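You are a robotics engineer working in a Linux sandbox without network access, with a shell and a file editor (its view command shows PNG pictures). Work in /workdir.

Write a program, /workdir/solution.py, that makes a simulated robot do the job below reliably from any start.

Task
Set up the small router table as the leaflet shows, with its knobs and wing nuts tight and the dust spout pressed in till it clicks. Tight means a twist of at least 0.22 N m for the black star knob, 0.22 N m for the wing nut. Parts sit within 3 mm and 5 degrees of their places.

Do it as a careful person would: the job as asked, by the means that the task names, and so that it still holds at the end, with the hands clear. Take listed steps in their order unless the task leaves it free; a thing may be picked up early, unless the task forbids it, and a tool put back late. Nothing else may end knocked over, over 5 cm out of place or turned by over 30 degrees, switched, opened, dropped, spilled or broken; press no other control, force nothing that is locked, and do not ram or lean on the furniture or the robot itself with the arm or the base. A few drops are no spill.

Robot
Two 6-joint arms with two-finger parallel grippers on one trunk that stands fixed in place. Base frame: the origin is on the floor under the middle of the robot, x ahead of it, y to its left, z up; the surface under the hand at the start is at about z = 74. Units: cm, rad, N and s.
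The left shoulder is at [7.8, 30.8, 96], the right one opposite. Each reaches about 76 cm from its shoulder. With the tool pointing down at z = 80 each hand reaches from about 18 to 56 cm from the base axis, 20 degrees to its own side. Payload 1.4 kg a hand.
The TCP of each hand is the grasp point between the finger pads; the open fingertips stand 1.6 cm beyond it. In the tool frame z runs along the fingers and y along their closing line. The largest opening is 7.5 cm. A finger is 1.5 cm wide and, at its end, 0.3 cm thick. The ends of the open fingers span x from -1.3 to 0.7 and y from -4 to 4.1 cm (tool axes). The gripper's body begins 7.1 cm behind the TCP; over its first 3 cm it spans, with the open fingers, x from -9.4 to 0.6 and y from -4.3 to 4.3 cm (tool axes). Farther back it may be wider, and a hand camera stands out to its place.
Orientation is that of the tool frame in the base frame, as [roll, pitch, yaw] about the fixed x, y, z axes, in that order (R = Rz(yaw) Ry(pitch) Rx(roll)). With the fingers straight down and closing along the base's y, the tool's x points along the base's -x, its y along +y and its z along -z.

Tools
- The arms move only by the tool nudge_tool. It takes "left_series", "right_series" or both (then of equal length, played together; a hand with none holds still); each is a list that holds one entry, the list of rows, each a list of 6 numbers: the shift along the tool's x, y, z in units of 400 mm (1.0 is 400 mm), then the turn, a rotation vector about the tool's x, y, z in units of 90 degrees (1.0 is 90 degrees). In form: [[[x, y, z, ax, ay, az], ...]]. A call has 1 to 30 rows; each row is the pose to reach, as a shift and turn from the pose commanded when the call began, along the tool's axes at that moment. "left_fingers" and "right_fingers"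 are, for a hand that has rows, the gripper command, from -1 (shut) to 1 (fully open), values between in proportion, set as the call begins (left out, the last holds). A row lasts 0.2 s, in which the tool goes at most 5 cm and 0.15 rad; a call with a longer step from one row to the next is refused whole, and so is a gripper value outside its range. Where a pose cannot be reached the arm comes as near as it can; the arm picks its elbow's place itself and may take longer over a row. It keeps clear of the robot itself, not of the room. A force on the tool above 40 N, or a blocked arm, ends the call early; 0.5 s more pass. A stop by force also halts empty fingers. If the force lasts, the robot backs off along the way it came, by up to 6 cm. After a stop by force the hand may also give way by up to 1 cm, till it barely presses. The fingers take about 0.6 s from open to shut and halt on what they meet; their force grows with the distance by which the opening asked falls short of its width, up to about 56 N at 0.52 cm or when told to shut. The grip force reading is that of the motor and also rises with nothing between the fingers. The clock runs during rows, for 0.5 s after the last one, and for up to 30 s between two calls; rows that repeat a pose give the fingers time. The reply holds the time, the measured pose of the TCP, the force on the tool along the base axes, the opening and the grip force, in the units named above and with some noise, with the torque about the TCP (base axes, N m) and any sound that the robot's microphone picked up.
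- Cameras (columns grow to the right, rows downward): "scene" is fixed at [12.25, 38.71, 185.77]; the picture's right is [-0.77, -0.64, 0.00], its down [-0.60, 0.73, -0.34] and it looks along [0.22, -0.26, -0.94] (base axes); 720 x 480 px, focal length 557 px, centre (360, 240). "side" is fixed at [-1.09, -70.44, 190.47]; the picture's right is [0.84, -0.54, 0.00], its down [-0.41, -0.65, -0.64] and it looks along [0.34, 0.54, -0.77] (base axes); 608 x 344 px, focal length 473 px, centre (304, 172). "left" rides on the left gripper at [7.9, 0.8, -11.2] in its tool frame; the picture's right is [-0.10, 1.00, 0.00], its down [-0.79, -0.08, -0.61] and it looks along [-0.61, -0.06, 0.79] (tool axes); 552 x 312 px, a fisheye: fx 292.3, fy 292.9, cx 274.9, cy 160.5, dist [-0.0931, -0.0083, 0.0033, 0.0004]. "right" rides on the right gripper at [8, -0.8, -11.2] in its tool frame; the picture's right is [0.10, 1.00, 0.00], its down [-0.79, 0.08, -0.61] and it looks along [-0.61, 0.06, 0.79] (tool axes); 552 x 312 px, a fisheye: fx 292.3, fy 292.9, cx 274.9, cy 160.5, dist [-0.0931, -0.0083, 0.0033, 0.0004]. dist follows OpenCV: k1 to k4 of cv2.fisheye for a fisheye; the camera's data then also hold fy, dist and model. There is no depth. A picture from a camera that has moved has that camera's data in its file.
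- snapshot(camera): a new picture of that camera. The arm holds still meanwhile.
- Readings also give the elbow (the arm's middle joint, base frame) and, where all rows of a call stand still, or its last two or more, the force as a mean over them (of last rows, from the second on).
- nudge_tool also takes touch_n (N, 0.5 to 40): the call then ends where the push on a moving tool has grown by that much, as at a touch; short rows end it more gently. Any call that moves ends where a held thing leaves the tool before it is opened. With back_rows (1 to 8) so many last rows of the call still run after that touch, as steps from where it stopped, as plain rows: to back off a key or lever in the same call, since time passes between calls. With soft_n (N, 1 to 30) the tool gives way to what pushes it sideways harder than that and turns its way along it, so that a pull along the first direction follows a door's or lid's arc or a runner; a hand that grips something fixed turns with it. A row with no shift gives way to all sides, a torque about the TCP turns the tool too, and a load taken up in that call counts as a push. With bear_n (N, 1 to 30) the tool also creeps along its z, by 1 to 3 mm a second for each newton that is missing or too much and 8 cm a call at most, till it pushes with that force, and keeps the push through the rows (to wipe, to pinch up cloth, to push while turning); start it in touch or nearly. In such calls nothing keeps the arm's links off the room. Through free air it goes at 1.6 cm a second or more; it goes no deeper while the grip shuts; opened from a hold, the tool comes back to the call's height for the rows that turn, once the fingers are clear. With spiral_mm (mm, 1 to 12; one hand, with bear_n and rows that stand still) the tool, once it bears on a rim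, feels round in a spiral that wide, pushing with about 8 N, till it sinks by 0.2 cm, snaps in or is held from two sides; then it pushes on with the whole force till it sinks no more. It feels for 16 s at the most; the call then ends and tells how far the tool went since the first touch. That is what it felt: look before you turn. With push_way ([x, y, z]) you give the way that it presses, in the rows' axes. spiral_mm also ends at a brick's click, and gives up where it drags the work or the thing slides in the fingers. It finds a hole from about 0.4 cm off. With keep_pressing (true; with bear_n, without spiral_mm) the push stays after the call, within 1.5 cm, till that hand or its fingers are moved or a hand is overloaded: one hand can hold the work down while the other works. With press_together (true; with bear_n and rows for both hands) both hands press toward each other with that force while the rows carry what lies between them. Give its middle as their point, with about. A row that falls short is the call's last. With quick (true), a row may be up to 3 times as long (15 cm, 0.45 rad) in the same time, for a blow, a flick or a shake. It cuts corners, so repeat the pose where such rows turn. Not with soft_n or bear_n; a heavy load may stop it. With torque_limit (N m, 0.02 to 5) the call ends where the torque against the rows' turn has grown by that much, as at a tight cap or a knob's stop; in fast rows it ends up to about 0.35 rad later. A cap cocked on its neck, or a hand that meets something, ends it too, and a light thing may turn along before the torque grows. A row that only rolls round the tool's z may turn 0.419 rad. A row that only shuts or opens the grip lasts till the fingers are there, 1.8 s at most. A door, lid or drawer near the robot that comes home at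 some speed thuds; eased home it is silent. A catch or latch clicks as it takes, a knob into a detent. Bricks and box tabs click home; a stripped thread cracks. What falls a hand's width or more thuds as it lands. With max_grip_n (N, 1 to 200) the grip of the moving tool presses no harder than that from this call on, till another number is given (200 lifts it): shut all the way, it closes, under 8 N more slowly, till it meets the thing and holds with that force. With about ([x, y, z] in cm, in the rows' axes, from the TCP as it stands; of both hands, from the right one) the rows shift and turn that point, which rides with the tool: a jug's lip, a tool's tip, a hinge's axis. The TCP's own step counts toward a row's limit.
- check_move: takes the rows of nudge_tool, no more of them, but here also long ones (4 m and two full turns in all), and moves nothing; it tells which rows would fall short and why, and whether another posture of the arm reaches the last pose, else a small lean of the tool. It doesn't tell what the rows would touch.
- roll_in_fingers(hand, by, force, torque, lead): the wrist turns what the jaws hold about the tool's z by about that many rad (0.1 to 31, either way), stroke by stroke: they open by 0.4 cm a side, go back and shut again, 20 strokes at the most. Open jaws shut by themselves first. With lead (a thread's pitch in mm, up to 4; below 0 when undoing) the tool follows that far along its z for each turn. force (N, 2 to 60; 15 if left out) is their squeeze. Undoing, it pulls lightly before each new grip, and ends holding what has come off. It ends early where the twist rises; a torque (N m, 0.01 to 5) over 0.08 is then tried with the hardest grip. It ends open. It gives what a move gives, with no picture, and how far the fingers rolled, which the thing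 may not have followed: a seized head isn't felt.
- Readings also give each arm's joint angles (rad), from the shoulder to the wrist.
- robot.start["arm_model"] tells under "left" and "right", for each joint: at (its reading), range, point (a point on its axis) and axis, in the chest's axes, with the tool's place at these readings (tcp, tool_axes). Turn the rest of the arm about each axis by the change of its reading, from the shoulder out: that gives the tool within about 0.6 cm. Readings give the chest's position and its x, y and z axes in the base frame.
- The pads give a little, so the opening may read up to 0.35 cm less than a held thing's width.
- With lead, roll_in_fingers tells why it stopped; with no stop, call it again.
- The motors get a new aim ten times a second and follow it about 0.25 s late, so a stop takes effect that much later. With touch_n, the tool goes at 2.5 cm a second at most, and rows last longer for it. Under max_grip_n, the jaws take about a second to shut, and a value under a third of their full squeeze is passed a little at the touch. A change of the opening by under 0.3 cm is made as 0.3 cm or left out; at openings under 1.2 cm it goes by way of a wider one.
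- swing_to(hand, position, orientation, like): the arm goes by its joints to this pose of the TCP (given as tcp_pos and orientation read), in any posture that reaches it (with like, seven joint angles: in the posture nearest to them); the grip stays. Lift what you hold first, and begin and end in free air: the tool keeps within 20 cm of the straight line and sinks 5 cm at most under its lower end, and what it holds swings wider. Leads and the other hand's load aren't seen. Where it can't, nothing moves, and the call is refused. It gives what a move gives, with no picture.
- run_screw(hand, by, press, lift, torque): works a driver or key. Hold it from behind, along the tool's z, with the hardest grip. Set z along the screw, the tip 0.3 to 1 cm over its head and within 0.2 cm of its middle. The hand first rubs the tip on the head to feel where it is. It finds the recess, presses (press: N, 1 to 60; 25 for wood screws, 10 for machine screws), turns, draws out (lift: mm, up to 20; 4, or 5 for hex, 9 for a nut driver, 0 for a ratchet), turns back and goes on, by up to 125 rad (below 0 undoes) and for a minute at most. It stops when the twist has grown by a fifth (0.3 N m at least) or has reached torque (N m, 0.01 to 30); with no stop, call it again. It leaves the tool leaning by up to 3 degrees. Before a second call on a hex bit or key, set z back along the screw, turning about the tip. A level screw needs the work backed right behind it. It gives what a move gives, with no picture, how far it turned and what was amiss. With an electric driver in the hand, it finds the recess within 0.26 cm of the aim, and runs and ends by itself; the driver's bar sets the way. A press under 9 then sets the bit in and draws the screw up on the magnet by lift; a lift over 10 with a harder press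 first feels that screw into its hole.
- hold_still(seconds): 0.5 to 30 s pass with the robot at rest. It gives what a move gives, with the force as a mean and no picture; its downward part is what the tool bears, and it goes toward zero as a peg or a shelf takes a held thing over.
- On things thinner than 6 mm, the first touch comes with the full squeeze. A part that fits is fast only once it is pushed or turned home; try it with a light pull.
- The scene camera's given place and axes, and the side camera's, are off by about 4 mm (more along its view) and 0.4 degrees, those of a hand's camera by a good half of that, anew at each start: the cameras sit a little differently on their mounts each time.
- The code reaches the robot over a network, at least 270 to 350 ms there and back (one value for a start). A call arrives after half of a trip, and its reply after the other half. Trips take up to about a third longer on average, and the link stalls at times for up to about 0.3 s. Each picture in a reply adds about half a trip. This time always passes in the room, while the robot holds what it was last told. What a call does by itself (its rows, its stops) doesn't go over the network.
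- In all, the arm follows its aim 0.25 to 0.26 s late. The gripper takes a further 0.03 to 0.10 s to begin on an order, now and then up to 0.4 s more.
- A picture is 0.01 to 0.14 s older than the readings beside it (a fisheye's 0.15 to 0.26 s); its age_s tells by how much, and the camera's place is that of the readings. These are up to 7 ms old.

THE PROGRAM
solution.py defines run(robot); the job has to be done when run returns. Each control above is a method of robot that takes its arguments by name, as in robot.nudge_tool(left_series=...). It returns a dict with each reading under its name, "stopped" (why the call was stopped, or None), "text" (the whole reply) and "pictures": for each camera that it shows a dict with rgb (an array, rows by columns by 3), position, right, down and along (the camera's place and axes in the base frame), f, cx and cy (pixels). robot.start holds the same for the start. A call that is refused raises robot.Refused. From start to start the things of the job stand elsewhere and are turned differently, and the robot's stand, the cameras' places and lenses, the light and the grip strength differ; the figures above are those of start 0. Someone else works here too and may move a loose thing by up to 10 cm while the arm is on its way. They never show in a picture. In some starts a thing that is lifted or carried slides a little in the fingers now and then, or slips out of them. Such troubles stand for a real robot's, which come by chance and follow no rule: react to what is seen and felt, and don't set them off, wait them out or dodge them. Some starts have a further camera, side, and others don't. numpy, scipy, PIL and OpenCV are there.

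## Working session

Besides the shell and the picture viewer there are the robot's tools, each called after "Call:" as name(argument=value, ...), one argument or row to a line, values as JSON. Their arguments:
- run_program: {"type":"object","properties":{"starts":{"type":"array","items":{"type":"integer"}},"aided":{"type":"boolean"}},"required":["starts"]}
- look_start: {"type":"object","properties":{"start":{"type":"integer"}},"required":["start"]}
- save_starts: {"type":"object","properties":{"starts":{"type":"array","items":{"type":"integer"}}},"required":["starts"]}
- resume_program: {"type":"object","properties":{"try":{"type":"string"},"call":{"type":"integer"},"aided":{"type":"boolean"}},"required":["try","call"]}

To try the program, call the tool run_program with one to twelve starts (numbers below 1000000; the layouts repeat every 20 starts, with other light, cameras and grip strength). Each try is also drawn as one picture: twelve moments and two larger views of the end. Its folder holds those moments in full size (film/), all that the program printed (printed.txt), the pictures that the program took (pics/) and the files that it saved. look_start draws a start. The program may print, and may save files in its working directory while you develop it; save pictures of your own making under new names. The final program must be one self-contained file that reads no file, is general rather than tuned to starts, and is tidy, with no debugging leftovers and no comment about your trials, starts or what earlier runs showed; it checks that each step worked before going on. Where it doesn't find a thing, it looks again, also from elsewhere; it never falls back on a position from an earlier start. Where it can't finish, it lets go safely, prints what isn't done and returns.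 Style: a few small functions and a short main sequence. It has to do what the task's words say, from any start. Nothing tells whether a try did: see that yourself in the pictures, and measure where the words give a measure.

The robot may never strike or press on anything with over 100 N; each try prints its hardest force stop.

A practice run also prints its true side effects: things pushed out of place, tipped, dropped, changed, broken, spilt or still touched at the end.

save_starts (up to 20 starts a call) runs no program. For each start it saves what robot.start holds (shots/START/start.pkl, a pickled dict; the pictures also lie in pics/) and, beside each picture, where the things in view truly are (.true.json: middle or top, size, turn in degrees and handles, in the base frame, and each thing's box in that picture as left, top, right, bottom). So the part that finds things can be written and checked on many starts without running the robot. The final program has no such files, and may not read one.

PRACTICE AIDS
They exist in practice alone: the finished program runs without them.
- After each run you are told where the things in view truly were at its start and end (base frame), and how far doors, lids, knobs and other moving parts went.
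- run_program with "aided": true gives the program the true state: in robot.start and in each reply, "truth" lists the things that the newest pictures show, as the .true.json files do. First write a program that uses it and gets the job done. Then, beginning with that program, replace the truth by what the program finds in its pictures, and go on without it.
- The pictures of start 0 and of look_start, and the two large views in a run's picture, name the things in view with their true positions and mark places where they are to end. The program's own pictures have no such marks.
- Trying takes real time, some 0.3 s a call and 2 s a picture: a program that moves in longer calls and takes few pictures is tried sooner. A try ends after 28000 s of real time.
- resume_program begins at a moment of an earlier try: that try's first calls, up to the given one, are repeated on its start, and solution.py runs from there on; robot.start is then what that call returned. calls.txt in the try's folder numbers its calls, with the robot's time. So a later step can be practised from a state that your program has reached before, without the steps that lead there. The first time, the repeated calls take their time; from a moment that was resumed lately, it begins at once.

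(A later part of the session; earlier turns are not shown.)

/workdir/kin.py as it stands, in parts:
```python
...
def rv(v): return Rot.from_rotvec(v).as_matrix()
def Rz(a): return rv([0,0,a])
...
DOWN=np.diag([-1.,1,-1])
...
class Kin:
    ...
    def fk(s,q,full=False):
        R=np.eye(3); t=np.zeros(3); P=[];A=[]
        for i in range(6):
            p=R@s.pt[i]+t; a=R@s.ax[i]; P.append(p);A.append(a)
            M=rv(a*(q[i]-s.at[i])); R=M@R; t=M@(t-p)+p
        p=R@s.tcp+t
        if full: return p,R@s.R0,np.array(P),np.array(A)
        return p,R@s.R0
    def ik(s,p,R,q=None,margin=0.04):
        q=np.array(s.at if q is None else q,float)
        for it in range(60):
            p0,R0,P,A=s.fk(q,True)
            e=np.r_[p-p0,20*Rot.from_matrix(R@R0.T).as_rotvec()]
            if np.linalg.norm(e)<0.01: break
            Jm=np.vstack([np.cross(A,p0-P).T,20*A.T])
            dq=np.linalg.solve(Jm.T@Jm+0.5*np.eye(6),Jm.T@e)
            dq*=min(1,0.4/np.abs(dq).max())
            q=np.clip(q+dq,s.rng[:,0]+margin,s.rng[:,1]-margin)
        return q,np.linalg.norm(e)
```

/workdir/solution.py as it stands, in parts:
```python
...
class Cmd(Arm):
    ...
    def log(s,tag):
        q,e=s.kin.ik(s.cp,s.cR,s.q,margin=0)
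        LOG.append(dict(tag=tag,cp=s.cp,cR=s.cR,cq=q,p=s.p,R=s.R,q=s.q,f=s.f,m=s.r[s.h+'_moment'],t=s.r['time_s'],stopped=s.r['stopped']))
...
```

```bash
cd /workdir; cat > dev_arm.py <<'E'
import pickle
LOG=[]
def logR(R): return Rot.from_matrix(R).as_rotvec()
class Arm:
    def __init__(s,robot,h):
        s.robot=robot; s.h=h; s.kin=Kin(robot.start,h); s.q=s.kin.at.copy(); s.read(robot.start)
        s.lag=np.array([.006,.03,.024,.021,.02,.02])*np.array([[1],[-1]])
        s.sync()
    def read(s,r):
        s.r=r; h=s.h
        s.p=np.array(r[h+'_tcp_pos']); s.R=Rot.from_euler('xyz',r[h+'_orientation']).as_matrix()
        s.q=s.kin.ik(s.p,s.R,np.array(r[h+'_joint angles'])[J],-.1)[0]; s.f=np.array(r[h+'_wrist_force']); s.w=r[h+'_width']
        return r
    def sync(s):
        s.cp,s.cR,s.cq=s.p,s.R,s.q
        s.read(s.robot.swing_to(hand=s.h,position=s.p.tolist(),orientation=Rot.from_matrix(s.R).as_euler('xyz').tolist()))
    def send(s,cqs,**kw):
        poses=[]; prev=s.cq
        for q in cqs:
            q=np.clip(q,s.kin.rng[:,0]+.004,s.kin.rng[:,1]-.004)
            p0,R0=s.kin.fk(prev); p1,R1=s.kin.fk(q)
            n=int(max(np.linalg.norm(p1-p0)/4.7,np.linalg.norm(logR(R0.T@R1))/.14))+1
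            poses+=[prev+(q-prev)*k/n for k in range(1,n+1)]; prev=q
        if 'fingers' in kw: kw[s.h+'_fingers']=kw.pop('fingers')
        for i in range(0,len(poses),30):
            ch=[s.kin.fk(q) for q in poses[i:i+30]]
            rows=[np.r_[s.cR.T@(p-s.cp)/40,logR(s.cR.T@R)/(np.pi/2)].tolist() for p,R in ch]
            s.read(s.robot.nudge_tool(**{s.h+'_series':[rows]},**kw)); s.cp,s.cR=ch[-1]; s.cq=poses[i:i+30][-1]
            odd=[(k,v) for k,v in s.r.items() if 'reach' in k]
            if s.r['stopped'] or odd: print('STOP',s.r['stopped'],odd); s.sync(); return False
        return True
    def follow(s,qs,tag='',**kw):
        q0=s.q; prev=s.q; way=np.zeros(6); out=[]; run=np.zeros(6)
        for q in qs:
            d=q-prev; mv=np.abs(d)>.0007
            run=np.where(mv&(np.sign(d)!=way),0,run)+d
            way=np.where(mv,np.sign(d),way); prev=np.where(mv,q,prev)
            out.append(q+np.where(way>0,s.lag[0],0)+np.where(way<0,s.lag[1],0))
        ok=s.send(out,**kw)
        LOG.append(dict(h=s.h,tag=tag,q0=q0,want=qs[-1],cq=s.cq,q=s.q,way=way,run=run,t=s.r['time_s'],f=s.f))
        if ok:
            for j in range(6):
                if way[j]: 
                    i=int(way[j]<0); seen=s.cq[j]-s.q[j]
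                    s.lag[i,j]+=(seen-s.lag[i,j])*.7
    def line(s,p,R,step=4):
        w=logR(R@s.R.T); d=p-s.p; n=int(max(np.linalg.norm(d)/step,np.linalg.norm(w)/0.12))+1
        qs=[];q=s.q
        for k in range(1,n+1):
            q=s.kin.ik(s.p+d*k/n,rv(w*k/n)@s.R,q)[0]; qs.append(q)
        return qs
    def go(s,p,R,n=1,**kw):
        for i in range(n):
            s.follow(s.line(p,R),tag=i,**kw)
            print('go',i,np.round(p,1),'err mm',((s.p-p)*10).round(1),'mrad',(logR(s.R@R.T)*1000).round(0))
E
sed -i 's/if np.linalg.norm(e)<0.01: break/if np.linalg.norm(e)<0.002: break/' kin.py
cat > main.py <<'E'
PICS=[]
def run(robot):
    try: work(robot)
    finally: pickle.dump((LOG,PICS,robot.start['truth']),open('log.pkl','wb'))
def snap(a,tag):
    s=a.robot.snapshot(camera=a.h); PICS.append(dict(tag=tag,h=a.h,pic=s['pictures'][a.h],p=a.p,R=a.R,q=a.q,cq=a.cq,truth=s.get('truth')))
def view(a,c,z,yaw,tilt,tag,n=2,ahead=3):
    base=a.kin.pt[0]; rad=np.arctan2(c[1]-base[1],c[0]-base[0])
    for t in range(tilt,60,5):
        R=rv(np.array([np.sin(rad),-np.cos(rad),0])*np.radians(t))@Rz(rad+np.radians(yaw))@DOWN
        look=R@np.array([-.35,0,.94]); cam=c-look*(z+11.2*abs(R[2,2])+7.9*R[2,0]-c[2])/-look[2]
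        p=cam-R@np.array([7.9,0,-11.2])
        if a.kin.ik(p,R,a.q,.06)[1]<.02: break
    else: return
    if p[0]>52 and -8<p[1]<48: return
    if np.linalg.norm(p-a.p)>9:
        up=lambda x:np.r_[x[:2],91]
        a.go(up(a.p),a.R); a.go(up(p),R)
    a.go(p,R,n); snap(a,tag)
def work(robot):
    L=Arm(robot,'left'); Rr=Arm(robot,'right')
    T={}
    for t in robot.start['truth']['things'] if isinstance(robot.start['truth'],dict) else robot.start['truth']:
        T.setdefault(t['name'].split()[-1],[]).append(t)
    tb=np.array(T['table'][0]['centre']); tb[2]=82
    for z,yaw,tilt in [(99,0,0),(92,0,0),(90,50,0),(90,100,0),(90,-50,0),(90,-100,0),(94,0,20),(94,40,20),(94,-40,20)]:
        view(L,tb,z,yaw,tilt,'table',3)
    for dy in (-11,11):
        for dx in (-6,6): view(L,tb+[dx,dy,0],89,0,0,'table')
    for name in ['fence','featherboard','riser','spout']:
        c=np.array(T[name][0]['centre'])
        for yaw,tilt in [(0,0),(80,0),(-80,0)]: view(L,c,88 if name=='fence' else 81,yaw,tilt,name)
    L.go(np.array([25,55,98.]),DOWN)
    for name in ['guard','block','knob','washer','nut']:
        c=min((np.array(t['centre']) for t in T[name]),key=lambda c:np.hypot(c[0]-6,c[1]+30))
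        for yaw,tilt in [(0,0),(80,0),(-80,0),(0,35)]: view(Rr,c,81,yaw,tilt,name)
    for yaw in (0,60,-60): view(Rr,tb+[7,-30,-7],82,yaw,0,'rack')
    for yaw in (0,60,-60): view(Rr,tb+[-3,-10,0],95,yaw,0,'table')
E
cat kin.py dev_arm.py main.py > solution.py
```

```text
(no output)
```

Call:
run_program(
  starts=[1,3,7,9],
  aided=true,
)

```text
start 1: the program ran to its end; ended at 318 s after 197 calls; force stops 0; side effects: none; picture: runs/006_start1/film.png
truly, at the start (base frame, cm): small router table middle [40.1, 22.8, 79.6], turned -84.0 degrees; router fence middle [48.1, 49.9, 76.4], turned -4.0 degrees; orange bit guard middle [37.5, -5.2, 75.3], turned 0.0 degrees; red stop block middle [36.1, -15.1, 75.8], turned 18.0 degrees; wooden riser middle [34.2, 70.8, 74.6], turned 80.0 degrees; yellow featherboard middle [44.9, 60.7, 74.6], turned 8.0 degrees; thick white washer middle [56.2, 4.7, 74.4], turned -142.0 degrees; thick white washer middle [27.7, -11.3, 74.4], turned -96.0 degrees; black dust spout middle [58.4, 73.0, 75.9], turned -10.0 degrees; black star knob middle [42.7, -19.2, 75.3], turned -57.0 degrees; wing nut middle [44.9, -5.2, 74.7], turned 139.0 degrees; black star knob middle [30.8, -23.3, 75.3], turned -96.0 degrees; wing nut middle [64.8, -8.5, 74.7], turned 108.0 degrees; router table leaflet middle [69.3, 22.0, 96.3], turned -90.0 degrees
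truly, at the end (base frame, cm): small router table middle [40.1, 22.8, 79.6], turned -84.0 degrees; router fence middle [48.1, 49.9, 76.4], turned -4.0 degrees; orange bit guard middle [37.5, -5.2, 75.3], turned 0.0 degrees; red stop block middle [36.1, -15.1, 75.8], turned 18.0 degrees; wooden riser middle [34.2, 70.8, 74.6], turned 80.0 degrees; yellow featherboard middle [44.9, 60.7, 74.6], turned 8.0 degrees; thick white washer middle [56.2, 4.7, 74.4], turned -142.0 degrees; thick white washer middle [27.7, -11.3, 74.4], turned -96.0 degrees; black dust spout middle [58.3, 72.5, 75.9], turned -83.0 degrees; black star knob middle [42.7, -19.2, 75.3], turned -57.0 degrees; wing nut middle [44.9, -5.2, 74.7], turned 139.0 degrees; black star knob middle [30.8, -23.3, 75.3], turned -96.0 degrees; wing nut middle [64.8, -8.5, 74.7], turned 108.0 degrees; router table leaflet middle [69.3, 22.0, 96.3], turned -90.0 degrees; green hose plug middle [30.5, 89.4, 74.7], turned 90.0 degrees
 0 [ 28.7 -10.5  81. ] err mm [-5.5 -6.3  1.3] mrad [-23.  24.   6.]
go 1 [ 28.7 -10.5  81. ] err mm [2.5 4.8 0.3] mrad [ 15. -12.   1.]
go 0 [ 27.  -10.2  81. ] err mm [-1.  -1.7 -5.2] mrad [ -5.   5. -26.]
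go 1 [ 27.  -10.2  81. ] err mm [-2.4 -3.5 -0.9] mrad [-15.  15.  15.]
go 0 [ 28.7 -12.1  81. ] err mm [-0.2  1.  -0.6] mrad [-0.  0. 18.]
go 1 [ 28.7 -12.1  81. ] err mm [1.3 0.1 0.2] mrad [  4.  -1. -17.]
STOP None [('right hand out of reach, approached as far as the arm can', "row 12 (row 12: the arm would meet the robot's body; short by 0.1 cm and 0.052 rad)")]
go 0 [ 25.1 -13.5  81. ] err mm [9.4 3.3 2. ] mrad [   5.  119. -263.]
STOP None [('right hand out of reach, approached as far as the arm can', "row 2 (row 2: the arm would meet the robot's body; short by 0.6 cm and 0.122 rad)")]
go 1 [ 25.1 -13.5  81. ] err mm [9.6 2.9 2. ] mrad [   3.  118. -266.]
go 0 [ 26.1 -13.2  91. ] err mm [5.3 3.8 7.2] mrad [ 30. -35.   3.]
go 0 [46.1 -4.5 91. ] err mm [33.2 20.5 -1.3] mrad [ 128. -212.    2.]
go 0 [46.1 -4.5 81. ] err mm [-28.1 -16.5 -29. ] mrad [-86. 133.  -6.]
go 1 [46.1 -4.5 81. ] err mm [31.4 19.8 23.9] mrad [  78. -120.    3.]
go 0 [44.4 -3.9 81. ] err mm [7.2 7.8 9.8] mrad [ 41. -33. -20.]
go 1 [44.4 -3.9 81. ] err mm [ -9.7  -7.3 -13.9] mrad [-43.  52.  16.]
go 0 [45.8 -6.2 81. ] err mm [3.8 1.2 2.5] mrad [  5. -16.   8.]
go 1 [45.8 -6.2 81. ] err mm [-5.2 -2.8 -2.3] mrad [-8. 22. -7.]
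go 0 [42.4 -6.8 81. ] err mm [ 1.1 -0.8  4.5] mrad [  4.   4. -19.]
go 1 [42.4 -6.8 81. ] err mm [ 1.6  1.  -2. ] mrad [ -0. -12.  16.]
go 0 [48.1 -6.7 82. ] err mm [ 5.6  0.2 -0.1] mrad [  7. -24.  -6.]
go 1 [48.1 -6.7 82. ] err mm [-6.6 -2.4  0.3] mrad [-15.  26.   8.]
go 0 [47.1 -6.1 82. ] err mm [-0.7 -0.4 -2.1] mrad [  2.   7. -23.]
go 1 [47.1 -6.1 82. ] err mm [ 1.   1.6 -1.5] mrad [-0. -2. 12.]
go 0 [48.1 -7.8 82. ] err mm [-2.  -0.6  0.8] mrad [ 2.  4. 19.]
go 1 [48.1 -7.8 82. ] err mm [ 2.   1.7 -0.5] mrad [  2.  -9. -11.]
go 0 [48.3 -7.6 91. ] err mm [38.2 17.3  5. ] mrad [  77. -167.   -1.]
go 0 [34.2  8.8 91. ] err mm [3.4 9.4 2.2] mrad [ 22. -11.  -1.]
go 0 [34.2  8.8 95. ] err mm [ 0.5 -1.5 -2.9] mrad [-11.   8.  14.]
go 1 [34.2  8.8 95. ] err mm [-1.9 -1.3 -1.6] mrad [-9. 11.  6.]
go 0 [35.6  8.7 95. ] err mm [ 1.1 -2.   3.4] mrad [ 10.  -3. -14.]
go 1 [35.6  8.7 95. ] err mm [-0.9 -4.7  1.4] mrad [-11.   4.   4.]
go 0 [33.7 10.1 95. ] err mm [-0.9 -0.9 -0.3] mrad [-5. -3. 17.]
go 1 [33.7 10.1 95. ] err mm [ 1.   2.7 -0.9] mrad [  5.  -2. -14.]

start 3: the program ran to its end; ended at 318 s after 186 calls; force stops 0; side effects: none; picture: runs/006_start3/film.png
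truly, at the start (base frame, cm): small router table middle [48.6, 16.2, 79.6], turned -87.0 degrees; router fence middle [48.8, 40.9, 76.4], turned 2.0 degrees; orange bit guard middle [48.4, -14.7, 75.3], turned 61.0 degrees; red stop block middle [60.9, -26.9, 75.8], turned 64.0 degrees; wooden riser middle [38.2, 69.0, 74.6], turned 130.0 degrees; yellow featherboard middle [57.3, 54.0, 74.6], turned -85.0 degrees; thick white washer middle [40.6, -16.1, 74.4], turned -98.0 degrees; thick white washer middle [35.6, -6.0, 74.4], turned 91.0 degrees; black dust spout middle [39.8, 50.4, 75.9], turned -20.0 degrees; black star knob middle [45.0, -6.4, 75.3], turned -84.0 degrees; wing nut middle [32.8, -0.5, 74.7], turned 109.0 degrees; black star knob middle [45.8, -26.5, 75.3], turned -122.0 degrees; wing nut middle [37.3, -26.1, 74.7], turned -76.0 degrees
truly, at the end (base frame, cm): small router table middle [48.6, 16.2, 79.6], turned -87.0 degrees; router fence middle [48.8, 40.9, 76.4], turned 2.0 degrees; orange bit guard middle [48.0, -14.5, 75.3], turned 62.0 degrees; red stop block middle [62.3, -27.8, 75.8], turned 43.0 degrees; wooden riser middle [38.6, 69.7, 74.6], turned 136.0 degrees; yellow featherboard middle [57.3, 54.0, 74.6], turned -85.0 degrees; thick white washer middle [40.6, -16.1, 74.4], turned -98.0 degrees; thick white washer middle [35.6, -6.0, 74.4], turned 91.0 degrees; black dust spout middle [39.8, 50.4, 75.9], turned -20.0 degrees; black star knob middle [45.0, -6.4, 75.3], turned -84.0 degrees; wing nut middle [32.8, -0.5, 74.7], turned 109.0 degrees; black star knob middle [45.8, -26.5, 75.3], turned -122.0 degrees; wing nut middle [37.3, -26.1, 74.7], turned -76.0 degrees; router table leaflet middle [74.3, 17.0, 96.3],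 turned -90.0 degrees; green hose plug middle [35.5, 84.4, 74.7], turned 90.0 degrees
 0 [ 43.7 -26.7  81. ] err mm [-3.9 -0.3  1.7] mrad [  3.  11. -17.]
go 1 [ 43.7 -26.7  81. ] err mm [ 3.5 -0.6  1.5] mrad [ -3. -15.  12.]
go 0 [ 44.  -26.7  91. ] err mm [9.4 0.9 9.8] mrad [  3. -50.   1.]
go 0 [ 41.8 -15.6  91. ] err mm [-4.8 -0.9  1.7] mrad [-2. 20.  7.]
go 0 [ 41.8 -15.6  81. ] err mm [-6.4 -3.8 -0.1] mrad [-11.  23.  -8.]
go 1 [ 41.8 -15.6  81. ] err mm [ 1.8  1.2 -1.7] mrad [  9. -12.   7.]
go 0 [ 40.3 -14.9  81. ] err mm [-0.2 -0.3 -2.7] mrad [ -3.   6. -26.]
go 1 [ 40.3 -14.9  81. ] err mm [ 0.8  0.3 -1.1] mrad [ 4. -3. 10.]
go 0 [ 41.3 -17.2  81. ] err mm [-1.6  1.4 -0.8] mrad [-5.  4. 27.]
go 1 [ 41.3 -17.2  81. ] err mm [0.7 2.3 0. ] mrad [  2.  -4. -12.]
go 0 [ 37.4 -17.4  81. ] err mm [-2.  -2.7  0.7] mrad [ -2.  12. -15.]
go 1 [ 37.4 -17.4  81. ] err mm [-0.7  1.9 -1.1] mrad [-7. -1. 18.]
go 0 [ 38.7 -25.9  81. ] err mm [4.6 0.7 0.9] mrad [  4. -19. -10.]
go 1 [ 38.7 -25.9  81. ] err mm [-6.6  0.3  0.9] mrad [-5. 28.  6.]
go 0 [ 37.4 -24.7  81. ] err mm [ 1.3 -0.5 -0.5] mrad [  5.  -6. -25.]
go 1 [ 37.4 -24.7  81. ] err mm [-0.4 -1.1 -0.4] mrad [-3.  4. 17.]
go 0 [ 37.7 -27.4  81. ] err mm [1.4 0.2 0.2] mrad [ 0. -2. 11.]
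go 1 [ 37.7 -27.4  81. ] err mm [-0.5 -0.3  0.1] mrad [-1. -7. -7.]
go 0 [ 34.3 -26.5  81. ] err mm [-2.5 -1.2  1.3] mrad [ -2.  12. -16.]
go 1 [ 34.3 -26.5  81. ] err mm [ 0.6 -0.6 -0.3] mrad [-6. -6. 15.]
go 0 [ 34.4 -26.5  91. ] err mm [11.5  0.6  8.8] mrad [  5. -54.  -4.]
go 0 [ 55.5 -13.8  91. ] err mm [ 6.   1.  -7.3] mrad [  36. -108.    2.]
go 0 [ 55.5 -13.8  82. ] err mm [14.6  3.9 -8. ] mrad [ 14. -47.  -0.]
go 1 [ 55.5 -13.8  82. ] err mm [-22.8  -6.9  -2.6] mrad [-28.  99.  -3.]
go 0 [ 55.3 -12.9  82. ] err mm [-3.5  0.6  0. ] mrad [ 1. 11. -2.]
go 1 [ 55.3 -12.9  82. ] err mm [ 4.2  1.  -4.1] mrad [ 6. -9.  2.]
go 0 [ 55.9 -14.7  82. ] err mm [ 1.2 -0.   3.4] mrad [-1. -6.  7.]
go 1 [ 55.9 -14.7  82. ] err mm [-3.4  0.2 -2. ] mrad [-3.  7. -4.]
go 0 [ 55.5 -14.7  91. ] err mm [ 20.3   5.  -12.4] mrad [  38. -162.   -3.]
go 0 [41.9  2.9 91. ] err mm [14.4 12.3 39.8] mrad [ 33. -66. -12.]
go 0 [41.9  2.9 95. ] err mm [ -4.1  -4.  -27.2] mrad [-58.  56.  12.]
go 1 [41.9  2.9 95. ] err mm [ -4.7  -3.9 -27.3] mrad [-55.  61.   3.]
go 0 [43.3  2.5 95. ] err mm [  0.4   0.6 -14.1] mrad [ -3.  29. -22.]
go 1 [43.3  2.5 95. ] err mm [-1.   0.  -4.4] mrad [-4. 15. 15.]
go 0 [41.7  4.2 95. ] err mm [ 1.1 -1.3 -1.6] mrad [-14.  -6.  20.]
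go 1 [41.7  4.2 95. ] err mm [ 1.9 -0.1 -1.8] mrad [ -5.  -2. -16.]

start 7: the program ran to its end; ended at 298 s after 174 calls; force stops 0; side effects: none; picture: runs/006_start7/film.png
truly, at the start (base frame, cm): small router table middle [49.9, 24.1, 79.6], turned -87.0 degrees; router fence middle [49.1, 47.2, 76.4], turned -1.0 degrees; orange bit guard middle [39.8, -21.1, 75.3], turned -126.0 degrees; red stop block middle [63.9, -21.1, 75.8], turned -20.0 degrees; wooden riser middle [40.9, 68.2, 74.6], turned 80.0 degrees; yellow featherboard middle [52.5, 62.7, 74.6], turned -110.0 degrees; thick white washer middle [50.7, -8.1, 74.4], turned -106.0 degrees; thick white washer middle [34.2, 5.9, 74.4], turned 132.0 degrees; black dust spout middle [62.6, 60.6, 75.9], turned 179.0 degrees; black star knob middle [44.5, -5.6, 75.3], turned -49.0 degrees; wing nut middle [36.1, -3.7, 74.7], turned 97.0 degrees; black star knob middle [47.9, 3.0, 75.3], turned 65.0 degrees; wing nut middle [44.6, -13.4, 74.7], turned -75.0 degrees
truly, at the end (base frame, cm): small router table middle [49.9, 24.1, 79.6], turned -87.0 degrees; router fence middle [49.1, 47.2, 76.4], turned -1.0 degrees; orange bit guard middle [39.8, -21.1, 75.3], turned -126.0 degrees; red stop block middle [67.2, -22.4, 75.4], turned 160.0 degrees; wooden riser middle [40.9, 68.2, 74.6], turned 80.0 degrees; yellow featherboard middle [53.2, 62.9, 74.6], turned -113.0 degrees; thick white washer middle [50.7, -8.1, 74.4], turned -106.0 degrees; thick white washer middle [34.2, 5.9, 74.4], turned 132.0 degrees; black dust spout middle [62.6, 60.6, 75.9], turned 179.0 degrees; black star knob middle [44.5, -5.6, 75.3], turned -49.0 degrees; wing nut middle [36.1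, -3.7, 74.7], turned 97.0 degrees; black star knob middle [47.9, 3.0, 75.3], turned 65.0 degrees; wing nut middle [44.6, -13.4, 74.7], turned -75.0 degrees; router table leaflet middle [74.3, 22.0, 96.3], turned -90.0 degrees
]
go 1 [ 62.5 -21.3  81. ] err mm [40.5  3.7 26.8] mrad [  5. -94.   9.]
go 0 [ 66.6 -20.9  91. ] err mm [13.6  3.  38.9] mrad [ 15. -91.   2.]
go 0 [45.9 -4.7 91. ] err mm [ 26.4  22.  -21.7] mrad [  97. -154.   -1.]
go 0 [45.9 -4.7 81. ] err mm [-11.3  -6.4 -31.1] mrad [-34.  61.   8.]
go 1 [45.9 -4.7 81. ] err mm [12.6  7.6 26.1] mrad [ 29. -48.   4.]
go 0 [43.9 -4.1 81. ] err mm [4.2 0.7 5.1] mrad [ 14. -13. -16.]
go 1 [43.9 -4.1 81. ] err mm [-4.2 -3.9 -8.6] mrad [-17.  23.   5.]
go 0 [45.6 -6.8 81. ] err mm [1.2 0.6 2.4] mrad [ 1. -8. 18.]
go 1 [45.6 -6.8 81. ] err mm [-2.7 -0.2 -3.6] mrad [ -3.  10. -15.]
go 0 [42.7 -6.7 81. ] err mm [2.2 0.1 4.1] mrad [  4.  -4. -21.]
go 1 [42.7 -6.7 81. ] err mm [-0.1 -0.5 -2.8] mrad [-3. -6. 14.]
go 0 [42.7 -6.8 91. ] err mm [7.  2.9 9.2] mrad [ 23. -40.  -1.]
go 0 [35.   6.9 91. ] err mm [ 27.   35.1 -17.5] mrad [ 177. -136.    6.]
go 0 [35.   6.9 81. ] err mm [ -1.7 -11.5 -27.1] mrad [-79.  14. -14.]
go 1 [35.   6.9 81. ] err mm [ -1.5  -3.2 -11.5] mrad [-20.   9.  -4.]
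go 0 [33.4  6.8 81. ] err mm [-0.6 -0.4 -1.3] mrad [  6.   7. -16.]
go 1 [33.4  6.8 81. ] err mm [24.2 40.1 58.8] mrad [129. -74.  17.]
go 0 [35.3  5.3 81. ] err mm [-6.8  4.1  3.9] mrad [18. 16. 29.]
go 1 [35.3  5.3 81. ] err mm [-5.8  4.6  3.4] mrad [ 7. 32. 20.]
go 0 [32.1  3.2 81. ] err mm [3.8 0.4 2.1] mrad [  6. -18. -28.]
go 1 [32.1  3.2 81. ] err mm [ 2.6 -5.6 -8.8] mrad [-38.  16.   2.]
go 0 [37.1 -2.8 81. ] err mm [ 6.1  2.9 -0.6] mrad [ 17. -11. -27.]
go 1 [37.1 -2.8 81. ] err mm [-6.  -6.2 -1.1] mrad [-22.  28.  -2.]
go 0 [35.4 -2.5 81. ] err mm [3.1 5.3 0. ] mrad [ 21. -14. -18.]
go 1 [35.4 -2.5 81. ] err mm [ 0.2 -2.6 -0.3] mrad [-5.  3. 14.]
go 0 [37.2 -4.6 81. ] err mm [ 1.2  1.  -0.2] mrad [ 2. -8. 23.]
go 1 [37.2 -4.6 81. ] err mm [-3.2 -0.3  0.3] mrad [ -3.   9. -16.]
go 0 [33.9 -5.7 81. ] err mm [ 0.3 -0.9  1.5] mrad [ -1.   3. -22.]
go 1 [33.9 -5.7 81. ] err mm [ 2.6 -0.8 -0.9] mrad [  0. -11.   9.]
go 0 [34.1 -5.7 91. ] err mm [6.5 6.9 9.4] mrad [ 36. -39.   8.]
go 0 [41.3  8.1 91. ] err mm [1.1 5.2 0.2] mrad [ 22. -10.  -0.]
go 0 [41.3  8.1 95. ] err mm [-1.6 -3.8  4.8] mrad [-6.  1.  6.]
go 1 [41.3  8.1 95. ] err mm [-2.7 -1.1 -7.9] mrad [-17.  18.   5.]
go 0 [44.1  9.1 95. ] err mm [-4.4 -7.6  1.6] mrad [-20.  20.  -6.]
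go 1 [44.1  9.1 95. ] err mm [2.9 1.9 4.9] mrad [ 17. -14.   1.]
go 0 [42.2 10.9 95. ] err mm [ 0.8  5.6 11.2] mrad [ 23. -36.  24.]
go 1 [42.2 10.9 95. ] err mm [ -4.2  -1.5 -13.2] mrad [-25.  32.  -7.]

start 9: the program ran to its end; ended at 296 s after 183 calls; force stops 0; side effects: none; picture: runs/006_start9/film.png
truly, at the start (base frame, cm): small router table middle [45.7, 23.7, 79.6], turned -88.0 degrees; router fence middle [42.9, 46.6, 76.4], turned 0.0 degrees; orange bit guard middle [37.9, -19.2, 75.3], turned -109.0 degrees; red stop block middle [42.3, -11.2, 75.8], turned -16.0 degrees; wooden riser middle [30.4, 67.3, 74.6], turned 104.0 degrees; yellow featherboard middle [42.2, 60.5, 74.6], turned 18.0 degrees; thick white washer middle [48.8, 3.7, 74.4], turned -135.0 degrees; thick white washer middle [30.7, -18.0, 74.4], turned 79.0 degrees; black dust spout middle [62.8, 64.7, 75.9], turned -138.0 degrees; black star knob middle [36.7, -0.9, 75.3], turned -154.0 degrees; wing nut middle [32.9, -8.5, 74.7], turned 175.0 degrees; black star knob middle [51.9, -22.9, 75.3], turned 81.0 degrees; wing nut middle [66.5, -16.9, 74.7], turned 25.0 degrees
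truly, at the end (base frame, cm): small router table middle [45.7, 23.7, 79.6], turned -88.0 degrees; router fence middle [42.9, 46.6, 76.4], turned 0.0 degrees; orange bit guard middle [37.9, -19.2, 75.3], turned -109.0 degrees; red stop block middle [42.3, -11.2, 75.8], turned -16.0 degrees; wooden riser middle [30.4, 67.3, 74.6], turned 104.0 degrees; yellow featherboard middle [42.2, 60.5, 74.6], turned 18.0 degrees; thick white washer middle [48.8, 3.7, 74.4], turned -135.0 degrees; thick white washer middle [30.7, -18.0, 74.4], turned 79.0 degrees; black dust spout middle [60.6, 66.5, 75.9], turned 139.0 degrees; black star knob middle [36.7, -0.9, 75.3], turned -154.0 degrees; wing nut middle [32.9, -8.5, 74.7], turned 175.0 degrees; black star knob middle [51.9, -22.9, 75.3], turned 81.0 degrees; wing nut middle [66.5, -16.9, 74.7], turned 25.0 degrees; router table leaflet middle [69.3, 22.0, 96.3], turned -90.0 degrees; green hose plug middle [30.5, 89.4, 74.7], turned 90.0 degrees
15.]
go 0 [38.  -1.9 81. ] err mm [-0.8 -1.2  0. ] mrad [-2. -1. 20.]
go 1 [38.  -1.9 81. ] err mm [5.2 4.9 3.5] mrad [ 15. -13. -12.]
go 0 [35.2 -2.4 81. ] err mm [-1.7 -3.6 -0.1] mrad [ -8.   7. -21.]
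go 1 [35.2 -2.4 81. ] err mm [4.3 2.1 0.8] mrad [  2. -12.  10.]
go 0 [35.6 -2.1 91. ] err mm [-0.7 -1.8  3.6] mrad [ 1. -1.  1.]
go 0 [ 31.8 -17.4  91. ] err mm [-6.7 -4.3 -0.4] mrad [-12.  34.  -2.]
go 0 [ 31.8 -17.4  81. ] err mm [-6.1 -1.9 -1.3] mrad [-13.  25.  -3.]
go 1 [ 31.8 -17.4  81. ] err mm [ 4.8  2.1 -1.5] mrad [  9. -15.  -2.]
go 0 [ 30.4 -16.8  81. ] err mm [1.  1.6 0.1] mrad [  7.  -5. -20.]
go 1 [ 30.4 -16.8  81. ] err mm [-3.7 -3.4  1.4] mrad [-12.  17.  15.]
go 0 [ 31.4 -19.   81. ] err mm [-0.2  1.2  0.2] mrad [-2. -1. 23.]
go 1 [ 31.4 -19.   81. ] err mm [-0.3  0.8 -0.2] mrad [  5.  -3. -14.]
STOP None [('right hand out of reach, approached as far as the arm can', "row 12 (row 12: the arm would meet the robot's body; short by 0.2 cm and 0.07 rad)")]
go 0 [ 27.6 -19.5  81. ] err mm [ 9.7 -0.2  1.3] mrad [  32.  120. -274.]
STOP None [('right hand out of reach, approached as far as the arm can', "row 2 (row 2: the arm would meet the robot's body; short by 0.4 cm and 0.122 rad)")]
go 1 [ 27.6 -19.5  81. ] err mm [ 8.6 -0.3  0.9] mrad [  30.  121. -273.]
go 0 [ 28.5 -19.5  91. ] err mm [7.3 2.  5.5] mrad [ 19. -40.  -2.]
go 0 [34.  -7.6 91. ] err mm [-1.2 -1.2  1.9] mrad [ 2. -5. -2.]
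go 0 [34.  -7.6 81. ] err mm [-5.1 -4.4  0.6] mrad [-16.  19.   8.]
go 1 [34.  -7.6 81. ] err mm [4.4 3.1 1.2] mrad [ 11. -16.  -3.]
go 0 [32.2 -7.3 81. ] err mm [ 0.3 -0.6 -4.3] mrad [ -4.   4. -18.]
go 1 [32.2 -7.3 81. ] err mm [-3.4 -4.3 -0.1] mrad [-19.  20.  11.]
go 0 [33.9 -9.4 81. ] err mm [ 0.4 -0.7 -1.1] mrad [-0.  5. 16.]
go 1 [33.9 -9.4 81. ] err mm [-0.6  1.1  0. ] mrad [  0.  -5. -13.]
go 0 [ 30.6 -10.4  81. ] err mm [-0.6 -1.   0.7] mrad [ -2.  10. -20.]
go 1 [ 30.6 -10.4  81. ] err mm [-0.1 -0.2 -1.4] mrad [-5. -5. 15.]
go 0 [ 30.6 -10.4  91. ] err mm [7.6 4.2 9.2] mrad [ 30. -41.  -0.]
go 0 [38.5  8.7 91. ] err mm [1.9 3.7 3.7] mrad [ 14. -10.  10.]
go 0 [38.5  8.7 95. ] err mm [ 0.6 -2.9  6.4] mrad [ 6. -4. -2.]
go 1 [38.5  8.7 95. ] err mm [-1.7 -1.3 -1.9] mrad [-8.  9. -6.]
go 0 [40.1  8.6 95. ] err mm [  0.7  -0.1 -11.1] mrad [ -7.  16. -25.]
go 1 [40.1  8.6 95. ] err mm [-4.6 -5.2 -8. ] mrad [-36.  24.  13.]
go 0 [38.1 10.3 95. ] err mm [-1.2  0.5  1. ] mrad [-1. -8. 25.]
go 1 [38.1 10.3 95. ] err mm [-2.7 -1.1 -1.3] mrad [ -6.  11. -10.]
```

```bash
cd /workdir; ls runs
```

```text
002_start2
003_start2
004_start1
004_start4
004_start8
005_start1
006_start1
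006_start3
006_start7
006_start9
```

```bash
cd /workdir; cat > plot.py <<'E'
import cv2,numpy as np
def panel(series,title='',size=(420,300),xl=None,yl=None,line=False):
    im=np.full((size[1],size[0],3),255,np.uint8)
    X=np.concatenate([np.ravel(s[0]) for s in series]);Y=np.concatenate([np.ravel(s[1]) for s in series])
    xl=xl or (X.min()-1e-9,X.max()+1e-9); yl=yl or (Y.min()-1e-9,Y.max()+1e-9)
    f=lambda x,y:(int(40+(x-xl[0])/(xl[1]-xl[0])*(size[0]-50)),int(size[1]-20-(y-yl[0])/(yl[1]-yl[0])*(size[1]-40)))
    for t in np.linspace(0,1,5):
        y=yl[0]+t*(yl[1]-yl[0]); x=xl[0]+t*(xl[1]-xl[0])
        cv2.line(im,f(xl[0],y),f(xl[1],y),(220,)*3); cv2.putText(im,f'{y:.3g}',(0,f(x,y)[1]),0,.35,(0,0,0))
        cv2.line(im,f(x,yl[0]),f(x,yl[1]),(220,)*3); cv2.putText(im,f'{x:.3g}',(f(x,y)[0]-12,size[1]-5),0,.35,(0,0,0))
    C=[(200,0,0),(0,0,220),(0,150,0),(0,150,200),(150,0,150),(150,150,0),(0,0,0),(120,120,120)]
    for i,s in enumerate(series):
        P=[f(x,y) for x,y in zip(np.ravel(s[0]),np.ravel(s[1])) if np.isfinite(y)]
        for p in P: cv2.circle(im,p,2,C[i%8],-1)
        if line and P: cv2.polylines(im,[np.array(P)],False,C[i%8])
    cv2.putText(im,title,(45,12),0,.45,(0,0,0)); return im
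def grid(ims,n,path):
    ims=list(ims)
    h=max(i.shape[0] for i in ims);w=max(i.shape[1] for i in ims)
    ims=[np.pad(i,((0,h-i.shape[0]),(0,w-i.shape[1]),(0,0))) for i in ims]
    while len(ims)%n: ims.append(np.zeros_like(ims[0]))
    cv2.imwrite(path,np.vstack([np.hstack(ims[k:k+n]) for k in range(0,len(ims),n)]))
E
python3 - <<'E'
import pickle,numpy as np
from kin import *
from plot import *
ims=[]
k=Kin(pickle.load(open('shots/1/start.pkl','rb')),'left')
for h in ('left','right'):
  for j in range(6):
    S=[]
    for st in (1,3,7,9):
        L=[l for l in pickle.load(open(f'runs/006_start{st}/log.pkl','rb'))[0] if l['h']==h and l['way'][j]!=0 and abs(l['q'][j]-l['q0'][j])>.003]
        def reach(q):
            p,R,P,A=k.fk(q,True); return np.hypot(*(P[3]-P[0])[:2])
        S.append(([reach(l['q']) for l in L],[(l['cq'][j]-l['q'][j])*1000 for l in L]))
    ims.append(panel(S,f'{h} j{j} lag vs reach',yl=(-100,100),size=(330,300)))
grid(ims,4,'view/a.png')
E
```

```text
(no output)
```

View /workdir/view/a.png

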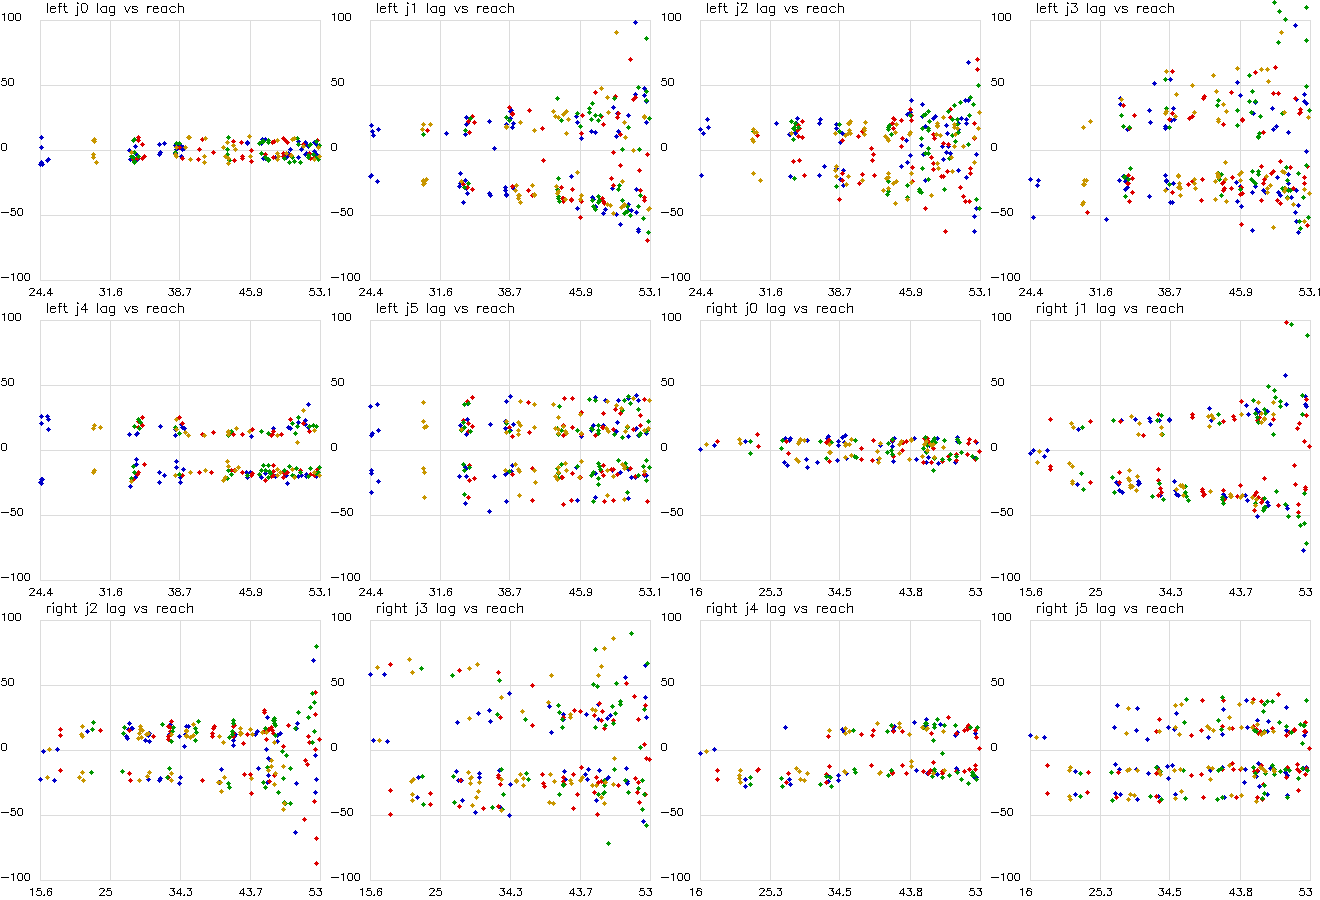

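```bash
cd /workdir
python3 - <<'E'
import pickle,numpy as np,cv2
from plot import *
_,P,T=pickle.load(open('runs/006_start1/log.pkl','rb'))
print([(i,p['tag']) for i,p in enumerate(P)])
ims=[cv2.putText(p['pic']['rgb'][:,:,::-1].copy(),str(i),(5,25),0,.8,(0,255,255),2) for i,p in enumerate(P)]
grid(ims[:12],3,'view/a.png')
grid(ims[12:24],3,'view/b.png')
grid([cv2.resize(i[0:200,130:420],None,fx=1.4,fy=1.4,interpolation=cv2.INTER_CUBIC) for i in ims[25:48]],4,'view/c.png')
E
```

```text
[(0, 'table'), (1, 'table'), (2, 'table'), (3, 'table'), (4, 'table'), (5, 'table'), (6, 'table'), (7, 'table'), (8, 'table'), (9, 'table'), (10, 'table'), (11, 'table'), (12, 'table'), (13, 'fence'), (14, 'fence'), (15, 'fence'), (16, 'featherboard'), (17, 'featherboard'), (18, 'featherboard'), (19, 'riser'), (20, 'riser'), (21, 'riser'), (22, 'spout'), (23, 'spout'), (24, 'spout'), (25, 'guard'), (26, 'guard'), (27, 'guard'), (28, 'guard'), (29, 'block'), (30, 'block'), (31, 'block'), (32, 'block'), (33, 'knob'), (34, 'knob'), (35, 'knob'), (36, 'knob'), (37, 'washer'), (38, 'washer'), (39, 'washer'), (40, 'washer'), (41, 'nut'), (42, 'nut'), (43, 'nut'), (44, 'nut'), (45, 'rack'), (46, 'rack'), (47, 'rack'), (48, 'table'), (49, 'table'), (50, 'table')]
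```

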